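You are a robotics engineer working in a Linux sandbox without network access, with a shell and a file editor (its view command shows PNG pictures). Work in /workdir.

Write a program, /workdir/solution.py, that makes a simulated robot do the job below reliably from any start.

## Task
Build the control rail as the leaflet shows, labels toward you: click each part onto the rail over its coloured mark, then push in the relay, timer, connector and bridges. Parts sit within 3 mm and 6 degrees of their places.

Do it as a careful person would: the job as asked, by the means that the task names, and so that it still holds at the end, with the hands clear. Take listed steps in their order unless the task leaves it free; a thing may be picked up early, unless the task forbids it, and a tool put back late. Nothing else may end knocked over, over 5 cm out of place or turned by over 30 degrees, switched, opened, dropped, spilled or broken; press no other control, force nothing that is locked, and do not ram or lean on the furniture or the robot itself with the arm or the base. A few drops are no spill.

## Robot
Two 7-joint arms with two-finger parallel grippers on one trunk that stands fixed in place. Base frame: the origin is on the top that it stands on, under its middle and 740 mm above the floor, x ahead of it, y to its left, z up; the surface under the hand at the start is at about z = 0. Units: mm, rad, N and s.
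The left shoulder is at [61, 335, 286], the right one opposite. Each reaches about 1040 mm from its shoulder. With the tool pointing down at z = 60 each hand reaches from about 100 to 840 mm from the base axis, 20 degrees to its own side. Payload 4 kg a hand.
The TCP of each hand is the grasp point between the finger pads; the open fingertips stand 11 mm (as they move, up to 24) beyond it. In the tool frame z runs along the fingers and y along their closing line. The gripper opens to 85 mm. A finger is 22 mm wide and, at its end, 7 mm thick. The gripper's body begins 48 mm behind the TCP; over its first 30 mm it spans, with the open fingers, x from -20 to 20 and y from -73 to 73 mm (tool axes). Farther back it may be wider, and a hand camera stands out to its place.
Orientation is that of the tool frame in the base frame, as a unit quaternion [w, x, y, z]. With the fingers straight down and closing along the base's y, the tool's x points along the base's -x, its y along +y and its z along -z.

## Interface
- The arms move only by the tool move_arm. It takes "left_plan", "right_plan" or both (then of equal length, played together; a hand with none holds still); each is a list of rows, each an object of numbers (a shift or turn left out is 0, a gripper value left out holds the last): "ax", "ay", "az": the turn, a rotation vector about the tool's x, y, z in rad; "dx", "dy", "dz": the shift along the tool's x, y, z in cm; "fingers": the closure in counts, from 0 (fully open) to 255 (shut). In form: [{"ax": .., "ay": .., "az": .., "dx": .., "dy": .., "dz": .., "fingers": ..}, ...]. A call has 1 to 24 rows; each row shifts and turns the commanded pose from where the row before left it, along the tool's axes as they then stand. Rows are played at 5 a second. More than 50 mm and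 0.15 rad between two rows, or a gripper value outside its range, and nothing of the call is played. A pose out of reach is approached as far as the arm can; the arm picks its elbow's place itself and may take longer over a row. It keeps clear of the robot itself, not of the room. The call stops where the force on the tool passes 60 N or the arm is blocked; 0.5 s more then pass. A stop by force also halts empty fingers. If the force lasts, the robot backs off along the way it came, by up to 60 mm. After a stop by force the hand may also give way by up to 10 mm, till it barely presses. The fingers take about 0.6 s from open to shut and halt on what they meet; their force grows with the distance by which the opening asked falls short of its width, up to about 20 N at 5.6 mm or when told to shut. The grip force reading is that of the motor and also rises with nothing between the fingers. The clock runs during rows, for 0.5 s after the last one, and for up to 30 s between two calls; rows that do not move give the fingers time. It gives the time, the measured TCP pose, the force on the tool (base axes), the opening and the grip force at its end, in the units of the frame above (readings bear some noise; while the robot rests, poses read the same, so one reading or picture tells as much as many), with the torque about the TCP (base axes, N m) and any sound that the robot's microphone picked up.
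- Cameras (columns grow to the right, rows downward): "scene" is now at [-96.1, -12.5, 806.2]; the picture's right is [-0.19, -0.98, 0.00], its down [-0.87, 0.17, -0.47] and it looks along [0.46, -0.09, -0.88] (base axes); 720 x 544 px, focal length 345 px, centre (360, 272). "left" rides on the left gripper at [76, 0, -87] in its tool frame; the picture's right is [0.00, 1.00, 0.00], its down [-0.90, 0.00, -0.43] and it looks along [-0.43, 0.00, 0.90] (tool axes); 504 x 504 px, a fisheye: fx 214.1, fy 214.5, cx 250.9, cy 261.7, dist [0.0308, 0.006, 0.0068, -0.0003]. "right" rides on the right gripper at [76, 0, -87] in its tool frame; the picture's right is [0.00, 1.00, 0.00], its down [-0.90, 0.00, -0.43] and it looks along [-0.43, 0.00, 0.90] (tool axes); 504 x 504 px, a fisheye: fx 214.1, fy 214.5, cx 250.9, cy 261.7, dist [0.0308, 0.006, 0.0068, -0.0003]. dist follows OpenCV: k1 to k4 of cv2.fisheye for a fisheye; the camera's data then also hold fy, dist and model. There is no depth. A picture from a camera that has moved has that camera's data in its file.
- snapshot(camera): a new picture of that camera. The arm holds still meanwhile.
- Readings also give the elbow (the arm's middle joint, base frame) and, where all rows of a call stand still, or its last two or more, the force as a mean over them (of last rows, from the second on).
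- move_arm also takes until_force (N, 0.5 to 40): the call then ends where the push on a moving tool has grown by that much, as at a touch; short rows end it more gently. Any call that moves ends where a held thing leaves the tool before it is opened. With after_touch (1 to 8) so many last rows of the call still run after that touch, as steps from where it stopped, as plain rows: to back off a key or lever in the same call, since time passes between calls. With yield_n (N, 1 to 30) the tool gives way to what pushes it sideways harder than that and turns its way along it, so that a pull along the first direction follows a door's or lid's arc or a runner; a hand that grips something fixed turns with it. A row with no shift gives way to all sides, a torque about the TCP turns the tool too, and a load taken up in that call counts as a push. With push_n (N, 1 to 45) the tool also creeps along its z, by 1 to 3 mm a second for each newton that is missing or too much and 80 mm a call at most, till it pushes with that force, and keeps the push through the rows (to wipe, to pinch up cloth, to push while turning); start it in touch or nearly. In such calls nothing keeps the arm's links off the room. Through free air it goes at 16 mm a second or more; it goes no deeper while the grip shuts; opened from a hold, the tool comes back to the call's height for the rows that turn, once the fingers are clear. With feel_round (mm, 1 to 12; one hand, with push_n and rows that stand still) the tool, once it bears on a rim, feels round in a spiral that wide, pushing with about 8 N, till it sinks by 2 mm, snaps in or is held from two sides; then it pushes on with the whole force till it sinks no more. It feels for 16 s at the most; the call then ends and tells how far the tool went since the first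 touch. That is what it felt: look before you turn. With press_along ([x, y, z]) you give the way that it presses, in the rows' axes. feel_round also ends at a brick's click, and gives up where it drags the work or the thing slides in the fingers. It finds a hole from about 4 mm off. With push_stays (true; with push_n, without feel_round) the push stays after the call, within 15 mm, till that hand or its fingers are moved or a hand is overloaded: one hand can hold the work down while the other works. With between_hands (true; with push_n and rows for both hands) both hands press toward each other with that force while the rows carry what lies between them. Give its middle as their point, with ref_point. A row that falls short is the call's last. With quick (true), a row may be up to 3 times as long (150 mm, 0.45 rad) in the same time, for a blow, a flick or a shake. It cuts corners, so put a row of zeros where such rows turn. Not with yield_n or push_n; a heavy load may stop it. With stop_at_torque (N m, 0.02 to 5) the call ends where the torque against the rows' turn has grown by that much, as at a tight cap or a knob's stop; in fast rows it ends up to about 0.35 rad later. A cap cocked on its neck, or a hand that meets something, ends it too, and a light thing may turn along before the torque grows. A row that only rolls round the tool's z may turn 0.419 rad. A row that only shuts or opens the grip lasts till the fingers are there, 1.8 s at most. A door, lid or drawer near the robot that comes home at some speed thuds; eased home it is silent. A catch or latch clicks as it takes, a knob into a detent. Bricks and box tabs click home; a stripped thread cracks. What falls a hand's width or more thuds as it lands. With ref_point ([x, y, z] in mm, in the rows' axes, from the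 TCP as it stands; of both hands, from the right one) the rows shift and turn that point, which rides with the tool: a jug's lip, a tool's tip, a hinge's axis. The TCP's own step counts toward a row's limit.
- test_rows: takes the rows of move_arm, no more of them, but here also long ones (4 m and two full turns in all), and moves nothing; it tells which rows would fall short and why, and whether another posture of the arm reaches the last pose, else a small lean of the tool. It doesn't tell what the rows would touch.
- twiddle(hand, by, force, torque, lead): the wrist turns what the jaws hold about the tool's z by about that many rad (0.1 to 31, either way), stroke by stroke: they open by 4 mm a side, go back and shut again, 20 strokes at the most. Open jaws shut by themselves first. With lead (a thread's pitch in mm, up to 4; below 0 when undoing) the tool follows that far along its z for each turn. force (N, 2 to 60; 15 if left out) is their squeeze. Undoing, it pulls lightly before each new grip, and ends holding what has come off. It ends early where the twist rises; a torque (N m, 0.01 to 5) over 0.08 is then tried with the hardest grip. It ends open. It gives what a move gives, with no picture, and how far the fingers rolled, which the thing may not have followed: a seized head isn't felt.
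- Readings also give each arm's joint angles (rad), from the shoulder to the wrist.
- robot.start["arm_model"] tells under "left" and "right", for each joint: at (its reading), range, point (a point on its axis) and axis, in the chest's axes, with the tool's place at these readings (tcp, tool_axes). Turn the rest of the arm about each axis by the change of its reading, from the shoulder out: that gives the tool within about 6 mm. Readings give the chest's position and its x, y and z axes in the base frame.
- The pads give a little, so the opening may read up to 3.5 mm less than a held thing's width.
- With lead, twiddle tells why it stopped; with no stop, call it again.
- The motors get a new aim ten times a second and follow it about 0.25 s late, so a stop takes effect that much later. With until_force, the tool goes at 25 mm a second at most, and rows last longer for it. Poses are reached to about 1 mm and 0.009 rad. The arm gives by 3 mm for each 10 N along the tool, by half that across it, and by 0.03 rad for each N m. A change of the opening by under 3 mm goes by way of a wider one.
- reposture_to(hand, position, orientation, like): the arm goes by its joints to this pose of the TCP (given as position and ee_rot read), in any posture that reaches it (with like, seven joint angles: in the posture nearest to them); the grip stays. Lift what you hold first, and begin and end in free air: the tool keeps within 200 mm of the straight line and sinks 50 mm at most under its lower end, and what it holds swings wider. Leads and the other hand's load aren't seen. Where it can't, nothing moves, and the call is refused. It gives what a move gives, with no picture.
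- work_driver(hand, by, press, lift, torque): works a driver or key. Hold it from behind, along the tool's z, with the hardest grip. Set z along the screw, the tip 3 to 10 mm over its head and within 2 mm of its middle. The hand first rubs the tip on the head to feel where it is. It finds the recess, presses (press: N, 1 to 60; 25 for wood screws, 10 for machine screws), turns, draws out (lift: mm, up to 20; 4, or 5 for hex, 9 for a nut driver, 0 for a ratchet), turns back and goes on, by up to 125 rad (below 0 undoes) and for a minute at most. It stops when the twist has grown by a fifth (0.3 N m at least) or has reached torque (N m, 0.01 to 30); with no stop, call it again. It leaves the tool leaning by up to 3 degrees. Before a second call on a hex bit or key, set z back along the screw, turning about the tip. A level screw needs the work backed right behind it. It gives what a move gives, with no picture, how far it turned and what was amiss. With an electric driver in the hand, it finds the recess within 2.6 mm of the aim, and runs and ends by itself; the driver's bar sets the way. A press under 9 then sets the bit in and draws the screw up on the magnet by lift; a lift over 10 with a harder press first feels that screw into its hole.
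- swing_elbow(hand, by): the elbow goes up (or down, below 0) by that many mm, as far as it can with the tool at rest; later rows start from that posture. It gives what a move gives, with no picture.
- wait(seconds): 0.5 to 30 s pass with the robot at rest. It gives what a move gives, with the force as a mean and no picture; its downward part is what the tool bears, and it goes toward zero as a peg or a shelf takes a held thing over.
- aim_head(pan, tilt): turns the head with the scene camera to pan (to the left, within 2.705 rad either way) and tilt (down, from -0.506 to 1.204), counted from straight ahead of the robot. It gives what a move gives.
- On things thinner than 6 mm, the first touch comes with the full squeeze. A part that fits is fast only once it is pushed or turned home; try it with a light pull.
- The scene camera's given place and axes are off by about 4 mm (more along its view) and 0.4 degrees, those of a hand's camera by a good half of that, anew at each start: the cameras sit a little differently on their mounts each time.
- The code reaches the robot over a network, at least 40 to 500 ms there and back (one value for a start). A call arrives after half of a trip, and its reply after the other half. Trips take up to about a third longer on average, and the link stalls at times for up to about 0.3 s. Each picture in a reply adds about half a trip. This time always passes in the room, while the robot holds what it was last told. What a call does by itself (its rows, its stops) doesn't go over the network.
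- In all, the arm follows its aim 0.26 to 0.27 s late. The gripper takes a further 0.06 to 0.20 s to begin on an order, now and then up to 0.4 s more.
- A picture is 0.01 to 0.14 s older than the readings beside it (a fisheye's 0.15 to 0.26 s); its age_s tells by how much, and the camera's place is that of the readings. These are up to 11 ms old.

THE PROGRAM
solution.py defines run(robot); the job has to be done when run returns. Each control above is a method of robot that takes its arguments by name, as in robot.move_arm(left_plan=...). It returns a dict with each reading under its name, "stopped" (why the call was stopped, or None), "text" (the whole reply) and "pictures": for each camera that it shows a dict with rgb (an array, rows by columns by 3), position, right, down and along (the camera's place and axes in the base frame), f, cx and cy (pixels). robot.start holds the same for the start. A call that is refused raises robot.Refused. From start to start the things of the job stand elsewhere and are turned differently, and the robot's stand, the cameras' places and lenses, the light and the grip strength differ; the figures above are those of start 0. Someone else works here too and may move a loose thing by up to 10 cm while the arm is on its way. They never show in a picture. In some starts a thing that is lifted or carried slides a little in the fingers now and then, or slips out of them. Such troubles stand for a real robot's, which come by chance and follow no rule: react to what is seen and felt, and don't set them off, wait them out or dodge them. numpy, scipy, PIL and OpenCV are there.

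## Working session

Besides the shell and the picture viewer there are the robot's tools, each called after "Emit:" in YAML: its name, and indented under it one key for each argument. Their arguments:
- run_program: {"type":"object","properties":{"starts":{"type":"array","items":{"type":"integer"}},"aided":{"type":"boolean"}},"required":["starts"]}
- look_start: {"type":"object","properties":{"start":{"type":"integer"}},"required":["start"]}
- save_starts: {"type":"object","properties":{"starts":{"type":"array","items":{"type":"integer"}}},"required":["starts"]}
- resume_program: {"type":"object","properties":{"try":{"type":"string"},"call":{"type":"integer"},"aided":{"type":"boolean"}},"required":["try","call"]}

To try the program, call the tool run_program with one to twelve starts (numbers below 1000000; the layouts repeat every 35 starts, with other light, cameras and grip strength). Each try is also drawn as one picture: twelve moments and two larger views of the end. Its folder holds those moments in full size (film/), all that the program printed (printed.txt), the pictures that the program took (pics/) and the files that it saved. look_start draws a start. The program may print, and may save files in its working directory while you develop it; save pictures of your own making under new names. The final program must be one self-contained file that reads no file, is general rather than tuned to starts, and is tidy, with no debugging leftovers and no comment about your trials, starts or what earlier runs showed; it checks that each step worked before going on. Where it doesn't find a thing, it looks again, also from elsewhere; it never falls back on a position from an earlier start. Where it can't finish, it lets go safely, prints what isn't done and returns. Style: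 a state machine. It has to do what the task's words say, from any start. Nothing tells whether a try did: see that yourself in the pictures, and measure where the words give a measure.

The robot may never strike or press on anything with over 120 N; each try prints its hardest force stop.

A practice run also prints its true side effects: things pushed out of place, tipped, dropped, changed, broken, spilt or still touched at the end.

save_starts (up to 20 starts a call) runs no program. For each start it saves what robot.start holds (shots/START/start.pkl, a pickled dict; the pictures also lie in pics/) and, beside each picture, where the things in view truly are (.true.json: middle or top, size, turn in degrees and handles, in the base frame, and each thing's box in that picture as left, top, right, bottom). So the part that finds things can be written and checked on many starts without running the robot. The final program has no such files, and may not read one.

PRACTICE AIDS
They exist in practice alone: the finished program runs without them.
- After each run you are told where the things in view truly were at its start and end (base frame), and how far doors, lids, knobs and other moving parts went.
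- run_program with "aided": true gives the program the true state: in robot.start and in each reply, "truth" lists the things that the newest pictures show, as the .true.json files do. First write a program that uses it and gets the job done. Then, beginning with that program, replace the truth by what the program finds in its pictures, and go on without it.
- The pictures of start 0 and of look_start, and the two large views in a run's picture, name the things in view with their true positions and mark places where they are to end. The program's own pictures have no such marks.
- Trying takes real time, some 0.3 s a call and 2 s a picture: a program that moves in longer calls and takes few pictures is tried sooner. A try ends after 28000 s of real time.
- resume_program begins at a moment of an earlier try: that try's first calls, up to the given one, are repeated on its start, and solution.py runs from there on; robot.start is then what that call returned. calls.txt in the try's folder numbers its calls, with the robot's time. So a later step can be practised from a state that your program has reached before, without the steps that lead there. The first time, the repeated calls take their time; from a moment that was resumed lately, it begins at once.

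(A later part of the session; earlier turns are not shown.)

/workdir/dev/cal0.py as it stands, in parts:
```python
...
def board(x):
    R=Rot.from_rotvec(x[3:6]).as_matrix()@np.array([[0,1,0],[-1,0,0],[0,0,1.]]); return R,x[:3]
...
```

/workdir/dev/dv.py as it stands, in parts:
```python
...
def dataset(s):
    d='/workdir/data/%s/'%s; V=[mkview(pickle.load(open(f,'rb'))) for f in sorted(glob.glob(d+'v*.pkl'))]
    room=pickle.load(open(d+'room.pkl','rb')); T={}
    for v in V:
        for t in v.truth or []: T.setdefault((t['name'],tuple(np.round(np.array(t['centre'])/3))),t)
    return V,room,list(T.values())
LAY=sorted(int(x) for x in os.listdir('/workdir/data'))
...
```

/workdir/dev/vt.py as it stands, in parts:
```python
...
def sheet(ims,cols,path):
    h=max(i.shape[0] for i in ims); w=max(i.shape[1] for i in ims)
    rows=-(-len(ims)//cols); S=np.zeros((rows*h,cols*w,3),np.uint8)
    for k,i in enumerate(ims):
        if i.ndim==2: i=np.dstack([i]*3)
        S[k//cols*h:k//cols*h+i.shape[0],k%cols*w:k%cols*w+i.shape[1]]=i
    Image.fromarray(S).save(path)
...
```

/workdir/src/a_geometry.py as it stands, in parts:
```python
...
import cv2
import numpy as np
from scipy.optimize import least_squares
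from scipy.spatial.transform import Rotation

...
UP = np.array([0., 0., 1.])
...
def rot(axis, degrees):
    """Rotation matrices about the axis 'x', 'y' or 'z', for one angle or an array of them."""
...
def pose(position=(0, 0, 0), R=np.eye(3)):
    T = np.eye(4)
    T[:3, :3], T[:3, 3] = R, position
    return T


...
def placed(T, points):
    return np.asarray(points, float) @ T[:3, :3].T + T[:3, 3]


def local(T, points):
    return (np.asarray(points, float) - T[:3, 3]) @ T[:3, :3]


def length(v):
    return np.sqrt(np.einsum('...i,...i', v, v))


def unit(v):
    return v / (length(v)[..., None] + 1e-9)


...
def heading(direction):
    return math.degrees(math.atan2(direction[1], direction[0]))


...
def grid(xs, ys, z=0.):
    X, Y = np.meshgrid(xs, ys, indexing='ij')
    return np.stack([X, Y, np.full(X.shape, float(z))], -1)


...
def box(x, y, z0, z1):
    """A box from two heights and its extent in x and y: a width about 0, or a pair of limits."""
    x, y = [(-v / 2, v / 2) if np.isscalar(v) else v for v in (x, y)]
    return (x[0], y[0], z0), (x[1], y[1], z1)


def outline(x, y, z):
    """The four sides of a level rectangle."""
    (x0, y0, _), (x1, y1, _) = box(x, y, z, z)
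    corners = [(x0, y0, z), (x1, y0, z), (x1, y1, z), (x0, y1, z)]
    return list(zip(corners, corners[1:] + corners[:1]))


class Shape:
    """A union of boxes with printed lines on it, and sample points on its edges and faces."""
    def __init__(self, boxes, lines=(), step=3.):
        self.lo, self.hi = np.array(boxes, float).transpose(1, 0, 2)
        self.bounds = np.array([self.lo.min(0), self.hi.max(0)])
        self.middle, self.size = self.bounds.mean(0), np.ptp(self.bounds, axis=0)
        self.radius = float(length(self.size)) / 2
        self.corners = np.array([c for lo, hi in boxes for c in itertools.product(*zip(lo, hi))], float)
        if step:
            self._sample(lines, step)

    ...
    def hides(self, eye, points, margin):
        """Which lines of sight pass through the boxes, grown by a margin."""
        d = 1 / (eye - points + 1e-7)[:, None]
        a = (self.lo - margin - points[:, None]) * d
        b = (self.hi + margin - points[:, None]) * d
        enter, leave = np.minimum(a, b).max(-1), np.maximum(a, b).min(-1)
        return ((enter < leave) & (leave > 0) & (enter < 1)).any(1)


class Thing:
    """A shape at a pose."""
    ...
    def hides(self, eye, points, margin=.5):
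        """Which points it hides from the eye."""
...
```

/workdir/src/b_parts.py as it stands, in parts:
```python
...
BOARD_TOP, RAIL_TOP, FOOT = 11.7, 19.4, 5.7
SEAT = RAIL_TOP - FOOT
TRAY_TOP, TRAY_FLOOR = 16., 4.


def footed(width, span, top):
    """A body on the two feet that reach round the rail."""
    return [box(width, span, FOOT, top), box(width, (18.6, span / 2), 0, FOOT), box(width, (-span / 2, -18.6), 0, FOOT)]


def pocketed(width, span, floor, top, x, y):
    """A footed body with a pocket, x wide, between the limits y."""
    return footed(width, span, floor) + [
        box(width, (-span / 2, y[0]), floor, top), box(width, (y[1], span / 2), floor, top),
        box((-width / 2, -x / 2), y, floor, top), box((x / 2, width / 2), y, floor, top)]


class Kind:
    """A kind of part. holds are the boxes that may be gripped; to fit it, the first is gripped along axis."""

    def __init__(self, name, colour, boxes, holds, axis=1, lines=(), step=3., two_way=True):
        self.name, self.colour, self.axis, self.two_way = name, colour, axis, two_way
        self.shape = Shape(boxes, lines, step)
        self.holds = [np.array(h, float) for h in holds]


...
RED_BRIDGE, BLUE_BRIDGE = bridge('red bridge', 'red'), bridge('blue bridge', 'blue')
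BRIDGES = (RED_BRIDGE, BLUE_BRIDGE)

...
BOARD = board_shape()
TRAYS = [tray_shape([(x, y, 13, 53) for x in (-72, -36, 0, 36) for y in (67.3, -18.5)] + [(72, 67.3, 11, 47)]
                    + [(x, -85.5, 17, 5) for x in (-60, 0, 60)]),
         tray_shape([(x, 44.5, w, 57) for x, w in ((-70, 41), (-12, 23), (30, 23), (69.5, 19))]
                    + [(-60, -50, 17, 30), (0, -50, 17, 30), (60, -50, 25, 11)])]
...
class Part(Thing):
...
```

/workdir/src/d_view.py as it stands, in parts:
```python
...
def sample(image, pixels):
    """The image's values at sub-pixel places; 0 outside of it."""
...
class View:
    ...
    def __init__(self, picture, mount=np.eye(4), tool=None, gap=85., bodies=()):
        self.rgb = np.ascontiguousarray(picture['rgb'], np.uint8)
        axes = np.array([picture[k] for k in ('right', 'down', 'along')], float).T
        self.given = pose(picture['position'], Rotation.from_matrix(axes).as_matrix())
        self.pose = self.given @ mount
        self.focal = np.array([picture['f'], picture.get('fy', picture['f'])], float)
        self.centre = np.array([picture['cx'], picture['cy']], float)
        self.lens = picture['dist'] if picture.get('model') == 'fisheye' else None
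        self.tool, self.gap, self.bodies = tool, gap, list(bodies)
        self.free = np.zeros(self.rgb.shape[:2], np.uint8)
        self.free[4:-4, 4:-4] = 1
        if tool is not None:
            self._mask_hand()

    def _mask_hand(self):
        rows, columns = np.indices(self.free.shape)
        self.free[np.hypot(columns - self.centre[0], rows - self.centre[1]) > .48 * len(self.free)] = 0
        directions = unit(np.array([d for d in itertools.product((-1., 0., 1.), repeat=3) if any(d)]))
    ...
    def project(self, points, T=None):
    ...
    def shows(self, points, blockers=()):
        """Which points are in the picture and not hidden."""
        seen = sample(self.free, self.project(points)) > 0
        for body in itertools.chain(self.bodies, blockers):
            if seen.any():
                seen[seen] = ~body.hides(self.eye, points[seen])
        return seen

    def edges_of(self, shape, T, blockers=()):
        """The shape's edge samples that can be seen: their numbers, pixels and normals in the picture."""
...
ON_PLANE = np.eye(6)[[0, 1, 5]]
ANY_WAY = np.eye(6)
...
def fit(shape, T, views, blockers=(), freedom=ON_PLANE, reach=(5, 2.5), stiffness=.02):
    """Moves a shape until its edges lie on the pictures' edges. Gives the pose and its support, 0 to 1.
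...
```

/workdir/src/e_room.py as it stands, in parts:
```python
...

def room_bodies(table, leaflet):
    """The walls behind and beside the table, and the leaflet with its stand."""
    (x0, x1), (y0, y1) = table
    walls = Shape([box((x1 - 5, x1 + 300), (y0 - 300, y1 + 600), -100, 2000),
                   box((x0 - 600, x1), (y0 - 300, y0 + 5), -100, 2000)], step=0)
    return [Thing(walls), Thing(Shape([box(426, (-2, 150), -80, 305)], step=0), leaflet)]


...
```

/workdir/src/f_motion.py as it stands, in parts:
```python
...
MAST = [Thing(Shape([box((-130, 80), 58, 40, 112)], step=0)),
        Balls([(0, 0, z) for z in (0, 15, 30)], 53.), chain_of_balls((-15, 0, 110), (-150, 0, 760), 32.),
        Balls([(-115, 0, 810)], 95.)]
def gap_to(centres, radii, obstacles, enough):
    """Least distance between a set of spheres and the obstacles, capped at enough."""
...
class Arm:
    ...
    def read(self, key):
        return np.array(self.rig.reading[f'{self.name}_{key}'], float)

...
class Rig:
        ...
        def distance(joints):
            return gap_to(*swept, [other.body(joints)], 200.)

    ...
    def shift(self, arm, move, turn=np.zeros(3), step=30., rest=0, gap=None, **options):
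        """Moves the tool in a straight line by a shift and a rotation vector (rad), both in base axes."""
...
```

View /workdir/v/a.png

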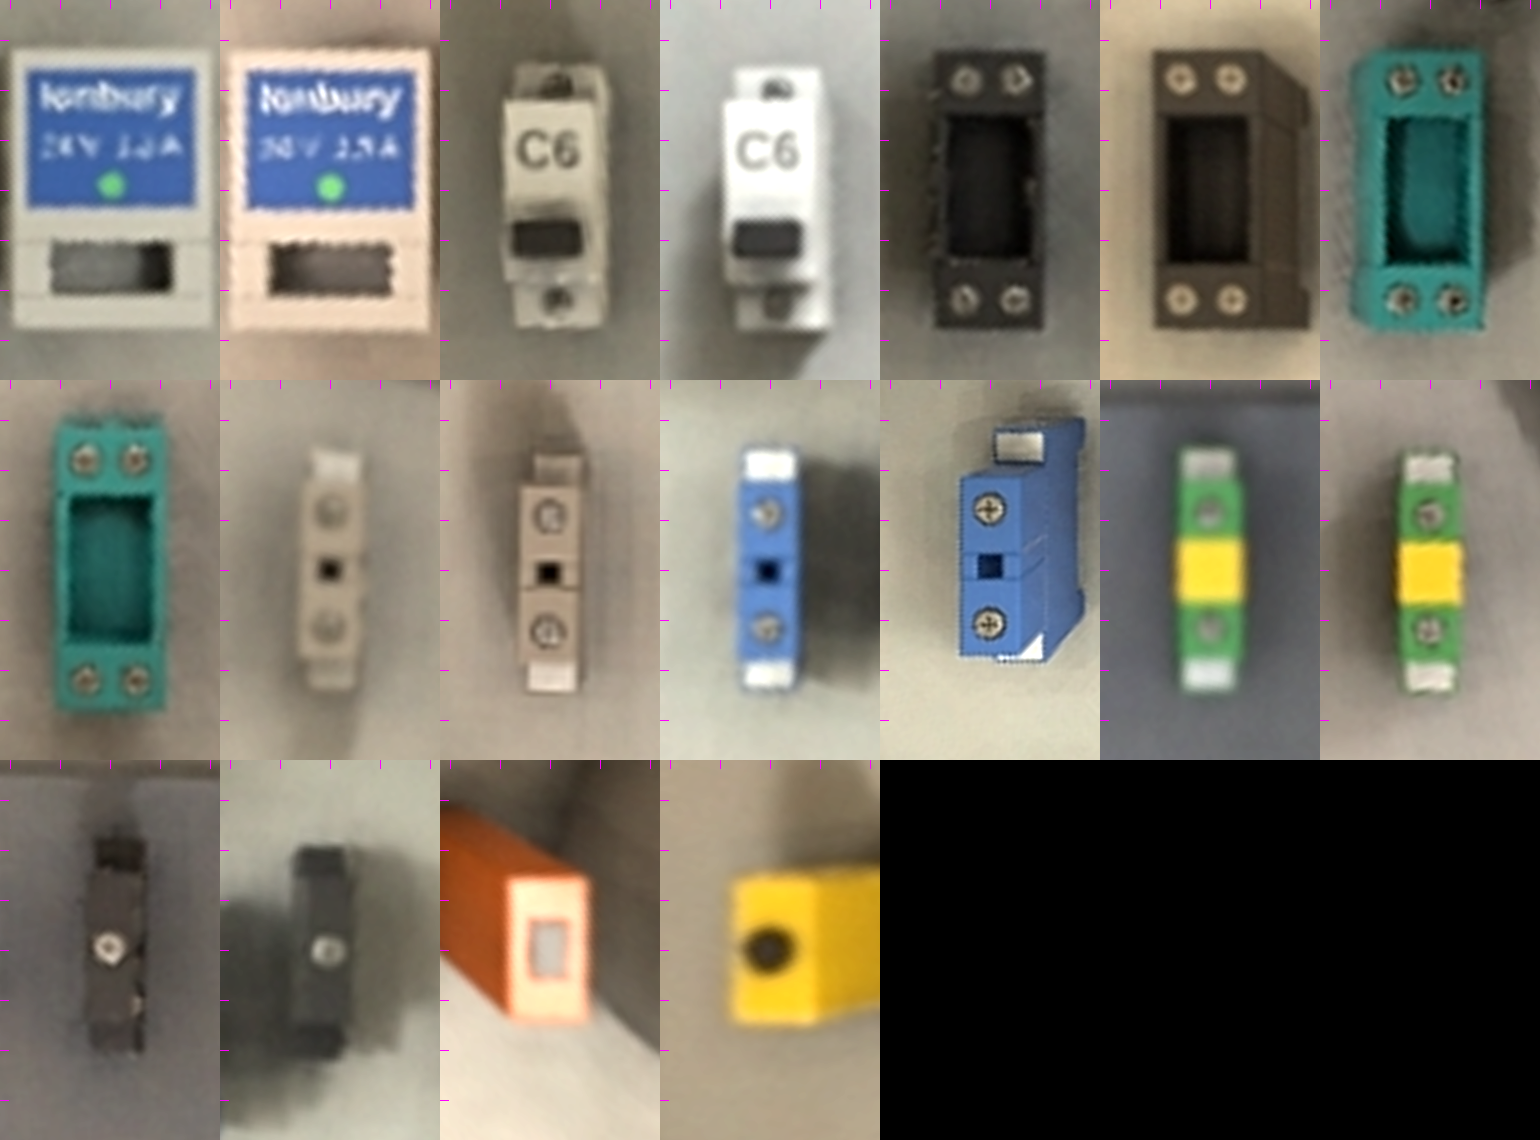

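```bash
cd /workdir; python3 - <<'E'
p='src/b_parts.py'; s=open(p).read()
a=s.index('class Kind:'); b=s.index('BRIDGES = ')
s=s[:a]+'''def circle(x, y, z, radius):
    corners = [(x + radius * math.cos(a), y + radius * math.sin(a), z) for a in np.arange(9) * np.pi / 4]
    return list(zip(corners, corners[1:]))


class Kind:
    """A kind of part. holds are the boxes that may be gripped; to fit it, the first one is gripped along y.

    paint lists boxes within which it has another colour; lines are the borders of its prints."""

    def __init__(self, name, colour, boxes, holds, paint=(), lines=(), step=3., two_way=True):
        self.name, self.colour, self.two_way = name, colour, two_way
        self.shape = Shape(boxes, lines, step)
        self.holds = [np.array(h, float) for h in holds]
        self.paint = np.full(len(self.shape.skin), COLOURS.index(colour))
        for other, region in paint:
            self.paint[Shape([region], step=0).distance(self.shape.skin) < 0] = COLOURS.index(other)
        self.twins = [np.eye(4), pose(R=rot('z', 180))][:1 + two_way]


def socket(name, colour):
    return Kind(name, colour, pocketed(21.8, 55.8, 20, 27.8, 16.8, (-14.9, 14.9)), [box(22, 56, 2, 28)])


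def terminal(name, colour, paint=(), lines=outline(4.6, 4.6, 45.8)):
    labels = [('plain', box(10, y, 30, 32)) for y in ((-25, -18.5), (18.5, 25))]
    return Kind(name, colour, footed(11.9, 51.8, 31) + [box(11.9, 36, 31, 45.8)],
                [box(12, 36, 31, 46), box(12, 52, 2, 31)], labels + list(paint), lines)


def plug(name, colour, x, y, z, marks, lines):
    return Kind(name, colour, [box(x - .7, y - .7, .1, z - .4)], [box(x, y, 0, z)],
                [('dark', box(mx, my, z - 1, z)) for mx, my in marks], lines, step=2.)


def bridge(name, colour):
    pins = [box((x - 1.7, x + 1.7), 2.4, 1.5, 11.3) for x in (-6.2, 6.2)]
    return Kind(name, colour, [box(22.3, 8.4, 11.3, 26.7)] + pins, [box(23, 9, 11, 27)],
                [('plain', box(30, 30, 0, 11.2))], step=2.)


SUPPLY = Kind('power supply', 'plain', pocketed(39.6, 55.9, 47, 55.9, 24.8, (-21.5, -10.6)), [box(40, 56, 6, 56)],
              [('blue', box(34, (-4, 24), 55, 57))], outline(34, (-4, 24), 55.9), step=4., two_way=False)
TOGGLE = box(13.4, (-13.9, -7.5), 55.8, 62.3)
BREAKER = Kind('breaker', 'plain', footed(17.8, 55.9, 39.6) + [box(17.8, 35.8, 39.6, 55.8), TOGGLE],
               [box(18, 36, 40, 56), box(18, 56, 2, 40)], [('dark', box(14, (-14, -7), 56, 63))], two_way=False)
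BLACK_SOCKET, TEAL_SOCKET = socket('black socket', 'dark'), socket('teal socket', 'teal')
GREY, BLUE = terminal('grey terminal', 'plain'), terminal('blue terminal', 'blue')
GREEN = terminal('green terminal', 'green', [('yellow', box(13, 13, 15, 47))], outline(11.9, 13, 45.8)[::2])
END_STOP = Kind('end stop', 'dark', footed(9.7, 45.8, 21.2) + [box(9.7, 29.6, 21.2, 37.5)],
                [box(10, 30, 21, 38), box(10, 46, 2, 21)], lines=circle(0, 0, 37.5, 2.9))
RELAY = plug('relay', 'orange', 16, 29, 36, [(7, 12)], outline(7, 12, 35.6))
TIMER = plug('timer', 'yellow', 16, 29, 36, [(8, 9)], circle(0, 0, 35.6, 5))
CONNECTOR = plug('connector', 'green', 24, 10, 26, [], sum((outline((x - 1.5, x + 1.5), 3, 25.6) for x in (-7.5, 0, 7.5)), []))
RED_BRIDGE, BLUE_BRIDGE = bridge('red bridge', 'red'), bridge('blue bridge', 'blue')
'''+s[b:]
s=s.replace("TRAY_TOP, TRAY_FLOOR = 16., 4.\n","TRAY_TOP, TRAY_FLOOR = 16., 4.\nCOLOURS = ['plain', 'dark', 'red', 'orange', 'yellow', 'green', 'teal', 'blue']\n")
open(p,'w').write(s)
p='src/a_geometry.py'; s=open(p).read()
s=s.replace("from scipy.optimize import least_squares\n","")
s=s.replace("""        if step:
            self._sample""","""        self.step = step
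        if step:
            self._sample""")
s=s.replace('''        d = 1 / (eye - points + 1e-7)[:, None]
        a = (self.lo - margin - points[:, None]) * d
        b = (self.hi + margin - points[:, None]) * d
        enter, leave = np.minimum(a, b).max(-1), np.maximum(a, b).min(-1)
        return ((enter < leave) & (leave > 0) & (enter < 1)).any(1)
''','''        enter, leave = 0., 1.
        for k in range(3):
            start = points[..., k, None]
            rate = 1 / (eye[..., k, None] - start + 1e-7)
            a, b = (self.lo[:, k] - margin - start) * rate, (self.hi[:, k] + margin - start) * rate
            enter, leave = np.maximum(enter, np.minimum(a, b)), np.minimum(leave, np.maximum(a, b))
        return (enter < leave).any(-1)
''')
open(p,'w').write(s)
E
cat > src/e_search.py <<'E'


# ------------------------------------------------------------------------- searching in pictures

HUES = np.radians([-5, -47, -84, -140, 177, 125])    # of COLOURS[2:], in the plane of log R/G and log B/G
CHANCE = .3                                          # the support that an edge finds by chance
AGREEMENT = np.full((len(COLOURS), len(COLOURS) + 1), -1., np.float32)    # by expected and seen colour
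AGREEMENT[2:, :2] = -.7, -.3
AGREEMENT[:2, :2] = (.05, -.5), (-.5, .7)
AGREEMENT[range(2, 8), range(2, 8)] = 1
AGREEMENT[(3, 4, 4, 5), (4, 3, 5, 4)] = -.2
AGREEMENT[:, -1] = 0


def colour_names(rgb, white):
    """Each pixel's number in COLOURS; white is the logarithm of the table's colour."""
    c = np.log(rgb.astype(np.float32) + 6) - white
    a, b = c[..., 0] - c[..., 1], c[..., 2] - c[..., 1]
    hue = (a[..., None] * np.cos(HUES) + b[..., None] * np.sin(HUES)).argmax(-1) + 2
    return np.where(np.hypot(a, b) > .2, hue, c.mean(-1) < -.75).astype(np.uint8)


def ridges(rgb):
    """The strength (0 to 1) of the thin edges in a picture, and the direction of their normals."""
    image = cv2.GaussianBlur(rgb.astype(np.float32), (0, 0), .7)
    gx, gy = cv2.Sobel(image, -1, 1, 0, scale=3 / 16), cv2.Sobel(image, -1, 0, 1, scale=3 / 16)
    xx, xy, yy = (np.einsum('ijk,ijk->ij', a, b) for a, b in ((gx, gx), (gx, gy), (gy, gy)))
    direction = .5 * np.arctan2(2 * xy, xx - yy)
    slope = np.sqrt(.5 * (xx + yy + np.hypot(2 * xy, xx - yy)))
    rows, columns = np.indices(slope.shape, np.float32)
    c, s = np.cos(direction), np.sin(direction)
    beside = np.maximum(*(cv2.remap(slope, columns + k * c, rows + k * s, cv2.INTER_LINEAR) for k in (-1, 1)))
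    strength = np.maximum(slope / (length(image) + 50) - .012, 0) * (slope >= beside)
    return strength / (strength + .035), direction


class Patch:
    """A view's surroundings of a place, at about a pixel a mm, as maps of edges and of colours."""

    def __init__(self, view, centre, radius):
        self.view, self.centre = view, centre
        self.zoom = min(1., length(centre - view.eye) / view.focal[0])
        self.size = int(2.4 * radius * self.zoom * view.focal[0] / length(centre - view.eye)) + 20
        self.corner = (view.project(centre) * self.zoom - self.size / 2).round()
        crop = np.c_[self.zoom * np.eye(2), -self.corner]
        image = view.rgb if self.zoom > .8 else cv2.GaussianBlur(view.rgb, (0, 0), .3 / self.zoom)
        rgb, free = (cv2.warpAffine(a, crop, (self.size, self.size)) for a in (image, view.free))
        strength, direction = ridges(rgb)
        self.edges = np.zeros((8, self.size, self.size), np.float32)
        for k in range(8):
            own = strength * np.clip(2 * np.cos(2 * direction - k * np.pi / 4) - .85, 0, 1)
            near = cv2.dilate(own, cv2.getStructuringElement(cv2.MORPH_CROSS, (3, 3)))
            self.edges[k] = np.maximum(np.maximum(own, .85 * near), .45 * cv2.dilate(near, np.ones((3, 3)))) - CHANCE
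        self.edges *= free
        self.colours = AGREEMENT[:, np.where(free, colour_names(rgb, view.white), -1)]

    def _gather(self, maps, layer, pixels, weights, owner, count, moves):
        """For each owner and move, the weighted sum of the maps' values at the moved pixels."""
        border = abs(moves).max()
        columns, rows = np.clip((pixels * self.zoom - self.corner).round(), border, self.size - 1 - border).astype(int).T
        values = maps.take(((layer * self.size + rows) * self.size + columns)[:, None] + moves @ (1, self.size))
        return sparse.csr_matrix((weights.astype(np.float32), (owner, np.arange(len(owner)))), (count, len(owner))) @ values

    def scores(self, shape, paint, poses, shifts, level):
        """The evidence for a shape at each pose, moved by each shift. What lies below level is hidden."""
        view, R, origins = self.view, poses[:, :3, :3], poses[:, :3, 3]
        moves = ((view.project(self.centre + shifts) - view.project(self.centre)) * self.zoom).round().astype(int)
        eyes = np.einsum('ni,nij->nj', view.eye - origins, R)[:, None]

        def in_sight(points):
            places = points @ R.transpose(0, 2, 1) + origins[:, None]
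            owner, index = np.nonzero(~shape.hides(eyes, points, -.12) & (places[..., 2] > level - 1))
            return owner, index, places[owner, index]

        owner, index, places = in_sight(shape.points)
        pixels = view.project(places)
        along = view.project(places + np.einsum('nij,nj->ni', R[owner], shape.tangents[index])) - pixels
        layer = (np.arctan2(along[:, 0], -along[:, 1]) * 8 / np.pi).round().astype(int) % 8
        weights = length(along) * length(places - view.eye) / view.focal[0] * shape.step
        total = self._gather(self.edges, layer, pixels, weights, owner, len(poses), moves)
        if paint is not None:
            owner, index, places = in_sight(shape.skin)
            facing = np.einsum('ni,ni->n', unit(eyes[owner, 0] - shape.skin[index]), shape.normals[index])
            weights = np.maximum(facing, 0) * shape.step ** 2 * .6
            total += self._gather(self.colours, paint[index], view.project(places), weights, owner, len(poses), moves)
        return total


def sweep_shape(shape, paint, turns, middles, shifts, patches, level=-9., count=1):
    """The best poses of a shape among all turns about given middles and all shifts, with their evidence."""
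    poses = np.tile(np.eye(4), (len(turns), 1, 1))
    poses[:, :3, :3], poses[:, :3, 3] = turns, middles - turns @ shape.middle
    scores = sum(patch.scores(shape, paint, poses, shifts, level) for patch in patches) / len(patches)
    found = []
    for _ in range(count):
        i, j = np.unravel_index(scores.argmax(), scores.shape)
        found.append((pose(shifts[j]) @ poses[i], float(scores[i, j])))
        scores[np.einsum('nij,ij->n', turns, turns[i]) > 2.8] = -1e9
    return found


def lattice(span, step, height=0.):
    """Shifts within a level disc, on as many levels as the height allows."""
    def ticks(limit):
        return step * np.arange(-int(limit / step), int(limit / step) + 1)

    shifts = np.concatenate([grid(ticks(span), ticks(span), z).reshape(-1, 3) for z in ticks(height)])
    return shifts[length(shifts[:, :2]) <= span + 1]


def colour_match(kind, T, views, blockers=()):
    """How well the pictures' colours agree with a part's (-1 to 1), and how much of it they show (mm2)."""
    shape, total, area = kind.shape, 0., 1e-6
    for view in views:
        eye = local(T, view.eye)
        facing = (unit(eye - shape.skin) * shape.normals).sum(1)
        index = np.flatnonzero((facing > .1) & ~shape.hides(eye, shape.skin, -.12))
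        index = index[view.shows(placed(T, shape.skin[index]), blockers)]
        seen = colour_names(sample(view.rgb, view.project(placed(T, shape.skin[index]))), view.white)
        total += facing[index] @ AGREEMENT[kind.paint[index], seen]
        area += facing[index].sum()
    return total / area, area * 4 * shape.step ** 2 / len(views)
E
sed -i 's/^import numpy as np$/import numpy as np\nfrom scipy import sparse/' src/a_geometry.py; git init -q 2>/dev/null; mv src/e_room.py src/f_room.py; mv src/f_motion.py src/h_motion.py; ls src
```

```text
a_geometry.py
b_parts.py
c_gripper.py
d_view.py
e_search.py
f_room.py
h_motion.py
```

```bash
cd /workdir; cat > src/g_bench.py <<'E'


# ------------------------------------------------------------------- what is where on the table

def rests(kind, usual):
    """The turns in which a kind lies on a level floor: the usual ones, or the rare ones."""
    faces = [np.eye(3), rot('x', 180), rot('y', 90), rot('x', 90), rot('y', -90), rot('x', -90)]
    for i, R in enumerate(faces[:4] if kind.two_way else faces):
        flat = abs(R[2]) @ kind.shape.size < kind.shape.size.min() + 1
        if usual == (flat or i == 0 and kind not in BRIDGES):
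            yaws = np.arange(0, 180 if kind.two_way and i < 2 else 360, 6 if kind.shape.radius > 28 else 10)
            yield rot('z', yaws) @ R, abs(R[2]) @ kind.shape.size / 2


def best_views(views, place, blockers=(), count=3):
    """The views that show a place best, from different sides."""
    probes = place + np.array([(0, 0, 5), (16, 16, 5), (-16, 16, 5), (16, -16, 5), (-16, -16, 5)])
    ranks = {}
    for view in views:
        rank = length(view.eye - place) + length((view.eye - place)[:2])
        hidden = (~view.shows(probes, blockers)).sum() if rank < 850 else 5
        if hidden < 3:
            ranks[view] = rank + 120 * hidden
    chosen = []
    for view in sorted(ranks, key=ranks.get):
        if all(length(view.eye - other.eye) > 25 for other in chosen):
            chosen.append(view)
    return chosen[:count]


def climb(kind, T, patches, level):
    """Tilts and shifts a part for as long as the evidence for it grows."""
    turns = Rotation.from_rotvec(np.radians(list(itertools.product((-1, 0, 1), repeat=3))))
    best = -1e9
    for size, step in ((16, 2.5), (7, 1.3)):
        tilts = Rotation.from_rotvec(size * turns.as_rotvec()).as_matrix()
        for _ in range(4):
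            (better, evidence), = sweep_shape(kind.shape, kind.paint, tilts @ T[:3, :3], placed(T, kind.shape.middle),
                                              lattice(2 * step, step, 2 * step), patches, level)
            if evidence <= best:
                break
            T, best = better, evidence
    return T, best


class Bench:
    """The table with the board, the trays, the leaflet and the parts."""

    def __init__(self, table, board, trays, leaflet):
        self.table, self.board, self.trays, self.leaflet = table, board, trays, leaflet
        self.tall = room_bodies(table, leaflet)
        self.loose, self.fitted = [], []
        (x0, x1), (y0, y1) = table
        self.cells = grid(np.arange(x0 + 10, x1 - 10, 5.), np.arange(y0 + 10, y1 - 10, 5.), 10.)

    @property
    def fixed(self):
        return [self.board] + self.trays + self.fitted

    def balance(self, view):
        """Tells a view the bare table's colour in it."""
        points = self.cells[::4, ::4].reshape(-1, 3) * (1, 1, 0)
        points = points[np.argsort(length(points - view.eye))[:900]]
        for body in [self.board, self.tall[1]] + self.trays:
            points = points[body.shape.hull.distance(local(body.pose, points)) > 12]
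        points = points[view.shows(points, self.tall[1:])][:400]
        colours = sample(view.rgb, view.project(points)) if len(points) > 15 else view.rgb[view.free > 0]
        view.white = np.log(np.median(colours, 0).astype(np.float32) + 6)
        return view

    def unexplained(self, view):
        """How dense the edges are in a view that no known thing accounts for."""
        edges = np.maximum(ridges(view.rgb)[0] - .3, 0) * view.free
        for thing in [self.board] + self.trays:
            _, pixels, normals = view.edges_of(thing.shape, thing.pose)
            reach = normals[:, ::-1] * (1, -1) * 6
            cv2.polylines(edges, np.stack([pixels - reach, pixels + reach], 1).round().astype(np.int32), False, 0, 5)
        outlines = [part.corners for part in self.loose + self.fitted] + [placed(self.board.pose, BOARD.corners[:8])]
        for corners in outlines:
            if (local(view.pose, corners)[:, 2] > 0).all():
                hull = cv2.convexHull(view.project(np.linspace(corners, corners[:, None], 5).reshape(-1, 3)).astype(np.int32))
                cv2.fillConvexPoly(edges, hull, 0)
                cv2.polylines(edges, [hull], True, 0, 5)
        return cv2.GaussianBlur(edges, (0, 0), 7)

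    def spots(self, views):
        """Places where something unknown stands, the clearest first."""
        cells = self.cells.reshape(-1, 3)
        total, weight = np.zeros(len(cells)), np.full(len(cells), .15)
        for view in views:
            if view.cells is None:
                near = np.flatnonzero(length(cells - view.eye) < min(480, 2 * view.eye[2]))
                view.cells = near[view.shows(cells[near], self.tall[1:])]
            distance = length(cells[view.cells] - view.eye)
            share = np.minimum(330 / distance, 1.2) ** 4
            density = sample(self.unexplained(view), view.project(cells[view.cells]))
            total[view.cells] += share * np.sqrt(density)
            weight[view.cells] += share
        level = cv2.GaussianBlur((total / weight).reshape(self.cells.shape[:2]), (0, 0), 1.2)
        peaks = (level >= cv2.dilate(level, np.ones((7, 7)))) & (level > .08)
        places = self.cells[peaks][np.argsort(-level[peaks])]
        for body in self.tall + MAST + views[0].bodies[len(MAST):-1]:
            places = places[body.distance(places) > 8]
        return places

    def floors(self, place, span):
        """The heights on which a part near a place may stand, each with the height that hides it."""
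        found, bare = [], True
        for thing in [self.board] + self.trays:
            inside = (abs(local(thing.pose, place) - thing.shape.middle) - thing.shape.size / 2)[:2].max()
            bare &= inside > -span
            if inside < 0:
                found += [(BOARD_TOP, 0), (RAIL_TOP, 0)] if thing is self.board else [(TRAY_FLOOR, TRAY_TOP), (TRAY_TOP, 0)]
        return [(0., 0.)] * bool(bare) + found

    def appraise(self, kind, T, views, patches, level, freedom, others):
        """Fits a part to the views; gives it with the evidence for it, or None if it cannot be so."""
        T, support = fit(kind.shape, T, views, others, freedom, (4, 2.5))
        part = Part(kind, T)
        skin = placed(T, kind.shape.skin)
        if skin[:, 2].min() < -2.5 or gap_to(skin, np.zeros(len(skin)), others, 0) < -3:
            return None
        colour, _ = colour_match(kind, T, views, others)
        if support < .25 or colour < (-.2 if kind.colour in ('plain', 'dark') else .25):
            return None
        (_, part.score), = sweep_shape(kind.shape, kind.paint, T[None, :3, :3], part.middle, lattice(1, 1), patches, level)
        part.support, part.colour = support, colour
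        return part

    def identify(self, place, views, kinds, span=20., thorough=False, without=None):
        """The part of one of these kinds that the views show best near a place, or None."""
        others = [t for t in self.fixed + self.loose if t is not without and t.distance(place[None])[0] < 130]
        patches = [Patch(view, place + UP * 8, span + 45) for view in views]
        inner = [patch.colours[:, patch.size // 4:-patch.size // 4, patch.size // 4:-patch.size // 4] for patch in patches]
        present = np.mean([(maps > 0).sum((1, 2)) for maps in inner], 0) > 25
        guesses = []
        for kind in kinds:
            if present[COLOURS.index(kind.colour)]:
                lying = [*rests(kind, True), *(rests(kind, False) if thorough else ())]
                for (floor, level), (turns, height) in itertools.product(self.floors(place, span), lying):
                    found = sweep_shape(kind.shape, kind.paint, turns, (*place[:2], floor + height),
                                        lattice(span, 2), patches, level, count=2)
                    guesses += [(evidence, kind, T, level) for T, evidence in found]
        guesses.sort(key=lambda guess: -guess[0])
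        parts = [self.appraise(kind, T, views, patches, level, ON_PLANE, others)
                 for evidence, kind, T, level in guesses[:6] if evidence > max(10, .55 * guesses[0][0])]
        if thorough:
            for _, kind, T, level in guesses[:8]:
                parts.append(self.appraise(kind, climb(kind, T, patches, level)[0], views, patches, level, ANY_WAY, others))
                if parts[-1]:
                    parts[-1].score *= .88
        return max(filter(None, parts), key=lambda part: part.score, default=None)
E
python3 - <<'E'
p='/workdir/src/a_geometry.py'; s=open(p).read()
s=s.replace("""        if step:
            self._sample""","""        if step:
            self.hull = Shape([self.bounds], step=0)
            self._sample""")
open(p,'w').write(s)
p='/workdir/src/d_view.py'; s=open(p).read()
s=s.replace("""        self.free = np.zeros(self.rgb""","""        self.white = self.cells = None    # the table's colour in it, and which of the table's cells it shows
        self.free = np.zeros(self.rgb""")
open(p,'w').write(s)
p='/workdir/src/f_room.py'; s=open(p).read()
s=s.replace('''def room_bodies(''','''def fit_trays(rough, views):
    """The two trays, each searched for round a rough pose; their pockets tell them apart."""
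    found = {}
    for i, T in enumerate(rough):
        seen = best_views(views, T[:3, 3])
        patches = [Patch(view, T[:3, 3], 230) for view in seen]
        for shape in TRAYS:
            (guess, _), = sweep_shape(shape, None, rot('z', np.arange(-12, 13, 1.5)) @ T[:3, :3], placed(T, shape.middle),
                                      lattice(75, 3), patches)
            found[i, shape] = fit(shape, guess, seen)
    shapes = max(TRAYS, TRAYS[::-1], key=lambda order: sum(found[key][1] for key in enumerate(order)))
    return [Thing(shape, found[i, shape][0]) for i, shape in enumerate(shapes)]


def room_bodies(''')
open(p,'w').write(s)
E
cat >> dev/dv.py <<'E'
def bench_of(s):
    V,room,T=dataset(s)
    if 'trays3' not in room:
        t0=time.time(); tr=fit_trays(room['trays'],V); room['trays3']=[(TRAYS.index(t.shape),t.pose) for t in tr]; pickle.dump(room,open('/workdir/data/%d/room.pkl'%s,'wb'))
        print(s,[(TRAYS.index(t.shape),(t.pose-room['board_right'])[:2,3].round(1),round(heading(t.pose[:3,1]),1)) for t in tr],'%.1f'%(time.time()-t0))
    b=Bench(room['table'],Thing(BOARD,room['board_right']),[Thing(TRAYS[k],t) for k,t in room['trays3']],room['leaflet'])
    for v in V: b.balance(v)
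    return b,V,T
E
cat > /tmp/t9.py <<'E'
exec(open('/workdir/dev/dv.py').read())
for s in LAY:
    b,V,T=bench_of(s); t0=time.time(); sp=b.spots(V); t1=time.time()-t0
    P=np.array([t['centre'] for t in T]); D=length((sp[:,None]-P)[...,:2])
    print(s,len(sp),'%.1f'%t1,'maxd %.0f'%D.min(0).max(),'rank',D.argmin(0).max(),[(t['name'],round(d)) for t,d in zip(T,D.min(0)) if d>14])
E
python3 /tmp/t9.py
```

```text
Traceback (most recent call last):
  File "/tmp/t9.py", line 3, in <module>
    b,V,T=bench_of(s); t0=time.time(); sp=b.spots(V); t1=time.time()-t0
          ~~~~~~~~^^^
  File "<string>", line 59, in bench_of
  File "/workdir/src/f_room.py", line 82, in fit_trays
    patches = [Patch(view, T[:3, 3], 230) for view in seen]
               ~~~~~^^^^^^^^^^^^^^^^^^^^^
  File "/workdir/src/e_search.py", line 55, in __init__
    self.colours = AGREEMENT[:, np.where(free, colour_names(rgb, view.white), -1)]
                                               ~~~~~~~~~~~~^^^^^^^^^^^^^^^^^
  File "/workdir/src/e_search.py", line 17, in colour_names
    c = np.log(rgb.astype(np.float32) + 6) - white
        ~~~~~~~~~~~~~~~~~~~~~~~~~~~~~~~~~~~^~~~~~~
TypeError: unsupported operand type(s) for -: 'float' and 'NoneType'
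```

```bash
cd /workdir; python3 - <<'E'
p='/workdir/src/d_view.py'; s=open(p).read()
s=s.replace("""        self.white = self.cells = None    # the table's colour in it, and which of the table's cells it shows
""","")
s=s.replace("""            self._mask_hand()

""","""            self._mask_hand()
        self.white = np.log(np.median(self.rgb[::8, ::8][self.free[::8, ::8] > 0], 0) + 6)    # the table's colour
        self.cells = None                                                                    # the table's cells in sight

""",1)
open(p,'w').write(s)
p='/workdir/src/g_bench.py'; s=open(p).read()
s=s.replace("""        colours = sample(view.rgb, view.project(points)) if len(points) > 15 else view.rgb[view.free > 0]
        view.white = np.log(np.median(colours, 0).astype(np.float32) + 6)
""","""        if len(points) > 15:
            view.white = np.log(np.median(sample(view.rgb, view.project(points)), 0) + 6.)
""")
open(p,'w').write(s)
p='/workdir/src/e_search.py'; s=open(p).read()
s=s.replace("np.where(free, colour_names(rgb, view.white), -1)","np.where(free, colour_names(rgb, view.white), len(COLOURS))")
open(p,'w').write(s)
E
python3 /tmp/t9.py
```

```text
0 [(1, array([  30.1, -287.2]), 0.4), (0, array([ 31.3, 293.4]), 0.0)] 3.6Traceback (most recent call last):
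  File "/tmp/t9.py", line 3, in <module>
    b,V,T=bench_of(s); t0=time.time(); sp=b.spots(V); t1=time.time()-t0
          ~~~~~~~~^^^
  File "<string>", line 62, in bench_of
  File "/workdir/src/g_bench.py", line 65, in balance
    points = points[body.shape.hull.distance(local(body.pose, points)) > 12]
                    ^^^^^^^^^^^^^^^
AttributeError: 'Shape' object has no attribute 'hull'
```

```bash
cd /workdir; python3 - <<'E'
p='/workdir/src/a_geometry.py'; s=open(p).read()
s=s.replace("""        if step:
            self.hull = Shape([self.bounds], step=0)
""","""        self.hull = Shape([self.bounds], step=0) if len(boxes) > 1 else self
        if step:
""")
open(p,'w').write(s)
E
python3 /tmp/t9.py
```

```text
0 54 1.6 maxd 28 rank 25 [('power supply', 19), ('black relay socket', 16), ('grey rail terminal', 15), ('grey rail terminal', 22), ('blue rail terminal', 28)]
2 [(1, array([  30. , -286.8]), -0.1), (0, array([ 30. , 285.2]), 0.2)] 3.0
2 74 1.1 maxd 115 rank 69 [('red bridge', 115), ('power supply', 24), ('circuit breaker', 18), ('black relay socket', 18), ('grey rail terminal', 18), ('grey rail terminal', 15), ('blue rail terminal', 23), ('orange relay', 21), ('yellow timer', 17)]
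3 [(1, array([  19.1, -279. ]), 1.3), (0, array([ 29.6, 294. ]), -0.1)] 2.9
3 64 1.3 maxd 20 rank 53 [('power supply', 20), ('circuit breaker', 14), ('blue rail terminal', 19), ('green rail terminal', 16)]
5 [(0, array([ 31.6, 292.6]), -0.3), (1, array([  30.6, -287.5]), -0.0)] 3.0
5 66 1.4 maxd 23 rank 57 [('power supply', 23), ('circuit breaker', 17), ('black relay socket', 20), ('blue rail terminal', 14), ('end stop', 21)]
8 [(0, array([ 30.1, 292.6]), -0.3), (1, array([  36.1, -282. ]), -1.2)] 3.1
8 56 1.5 maxd 19 rank 45 [('red bridge', 19), ('power supply', 18), ('circuit breaker', 17), ('grey rail terminal', 14), ('blue rail terminal', 17)]
10 [(0, array([ 31.1, 292.4]), 0.1), (1, array([  44.3, -274.6]), -2.3)] 3.3
10 68 1.3 maxd 110 rank 30 [('red bridge', 110), ('circuit breaker', 22), ('black relay socket', 21), ('grey rail terminal', 37), ('blue rail terminal', 18), ('blue rail terminal', 17)]
13 [(1, array([  31.6, -282.2]), 2.5), (0, array([ 30.9, 294. ]), -0.2)] 3.1
13 70 1.3 maxd 25 rank 51 [('power supply', 20), ('circuit breaker', 25), ('grey rail terminal', 17), ('blue rail terminal', 18)]
19 [(0, array([ 31.7, 292.7]), 0.3), (1, array([  30.9, -287. ]), -0.3)] 2.8
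19 71 1.4 maxd 61 rank 64 [('power supply', 24), ('circuit breaker', 21), ('black relay socket', 61), ('teal timer socket', 19), ('grey rail terminal', 16), ('blue rail terminal', 17), ('blue rail terminal', 19), ('green rail terminal', 36), ('end stop', 18)]
21 [(0, array([ 29.4, 292.7]), 0.2), (1, array([  30.2, -286.8]), -0.1)] 2.8
21 55 1.4 maxd 61 rank 31 [('red bridge', 61), ('power supply', 36), ('circuit breaker', 21), ('blue rail terminal', 16), ('blue rail terminal', 20)]
22 [(0, array([ 29.8, 293.5]), 0.1), (1, array([  45.2, -324.7]), 5.0)] 3.4
22 60 1.3 maxd 26 rank 25 [('circuit breaker', 19), ('grey rail terminal', 22), ('grey rail terminal', 26)]
23 [(0, array([ 31.5, 293.5]), -0.1), (1, array([  30.4, -287.2]), 0.2)] 3.0
23 84 1.3 maxd 24 rank 33 [('power supply', 22), ('circuit breaker', 21), ('grey rail terminal', 15), ('blue rail terminal', 24), ('green rail terminal', 14)]
26 [(1, array([  30.5, -287.2]), 0.2), (0, array([ 29.5, 292.3]), 0.1)] 3.4
26 71 1.2 maxd 28 rank 58 [('power supply', 19), ('circuit breaker', 28), ('black relay socket', 22), ('grey rail terminal', 28), ('grey rail terminal', 17), ('blue rail terminal', 15), ('green rail terminal', 14)]
27 [(1, array([  30.6, -287.2]), 0.1), (0, array([ 30.9, 292. ]), 0.1)] 2.8
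27 50 1.4 maxd 62 rank 49 [('red bridge', 62), ('power supply', 23), ('circuit breaker', 15), ('black relay socket', 18), ('blue rail terminal', 18)]
30 [(1, array([  30.2, -287.4]), -0.0), (0, array([ 29.5, 293.3]), -0.1)] 2.9
30 56 1.2 maxd 27 rank 20 [('power supply', 19), ('circuit breaker', 17), ('black relay socket', 17), ('grey rail terminal', 27), ('grey rail terminal', 17)]
31 [(1, array([  51.7, -283. ]), -1.3), (0, array([ 30.3, 292.9]), 0.3)] 2.5
31 82 1.3 maxd 31 rank 68 [('power supply', 27), ('circuit breaker', 15), ('black relay socket', 15), ('teal timer socket', 24), ('grey rail terminal', 18), ('grey rail terminal', 20), ('grey rail terminal', 15), ('grey rail terminal', 18), ('blue rail terminal', 18), ('green rail terminal', 31)]
```

```bash
cd /workdir; sed -i 's/^        peaks = (level >= /        self.level = level\n        peaks = (level >= /' src/g_bench.py; cat > /tmp/t10.py <<'E'
exec(open('/workdir/dev/dv.py').read())
ims=[]
for s in (10,19,31,2):
    b,V,T=bench_of(s); sp=b.spots(V)
    im=cv2.resize(np.clip(b.level*900,0,255).astype(np.uint8),None,fx=3,fy=3,interpolation=0); im=np.dstack([im]*3)
    f=lambda p:tuple(int(x) for x in (((np.array(p[:2])-b.cells[0,0,:2])/5+.5)*3)[::-1])
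    for p in sp: cv2.circle(im,f(p),2,(255,0,0),-1)
    for t in T: cv2.circle(im,f(t['centre']),9,(0,255,0),1)
    ims.append(im[::-1,::-1])
sheet(ims,2,'/workdir/v/a.png')
E
python3 /tmp/t10.py
```

```text
(no output)
```

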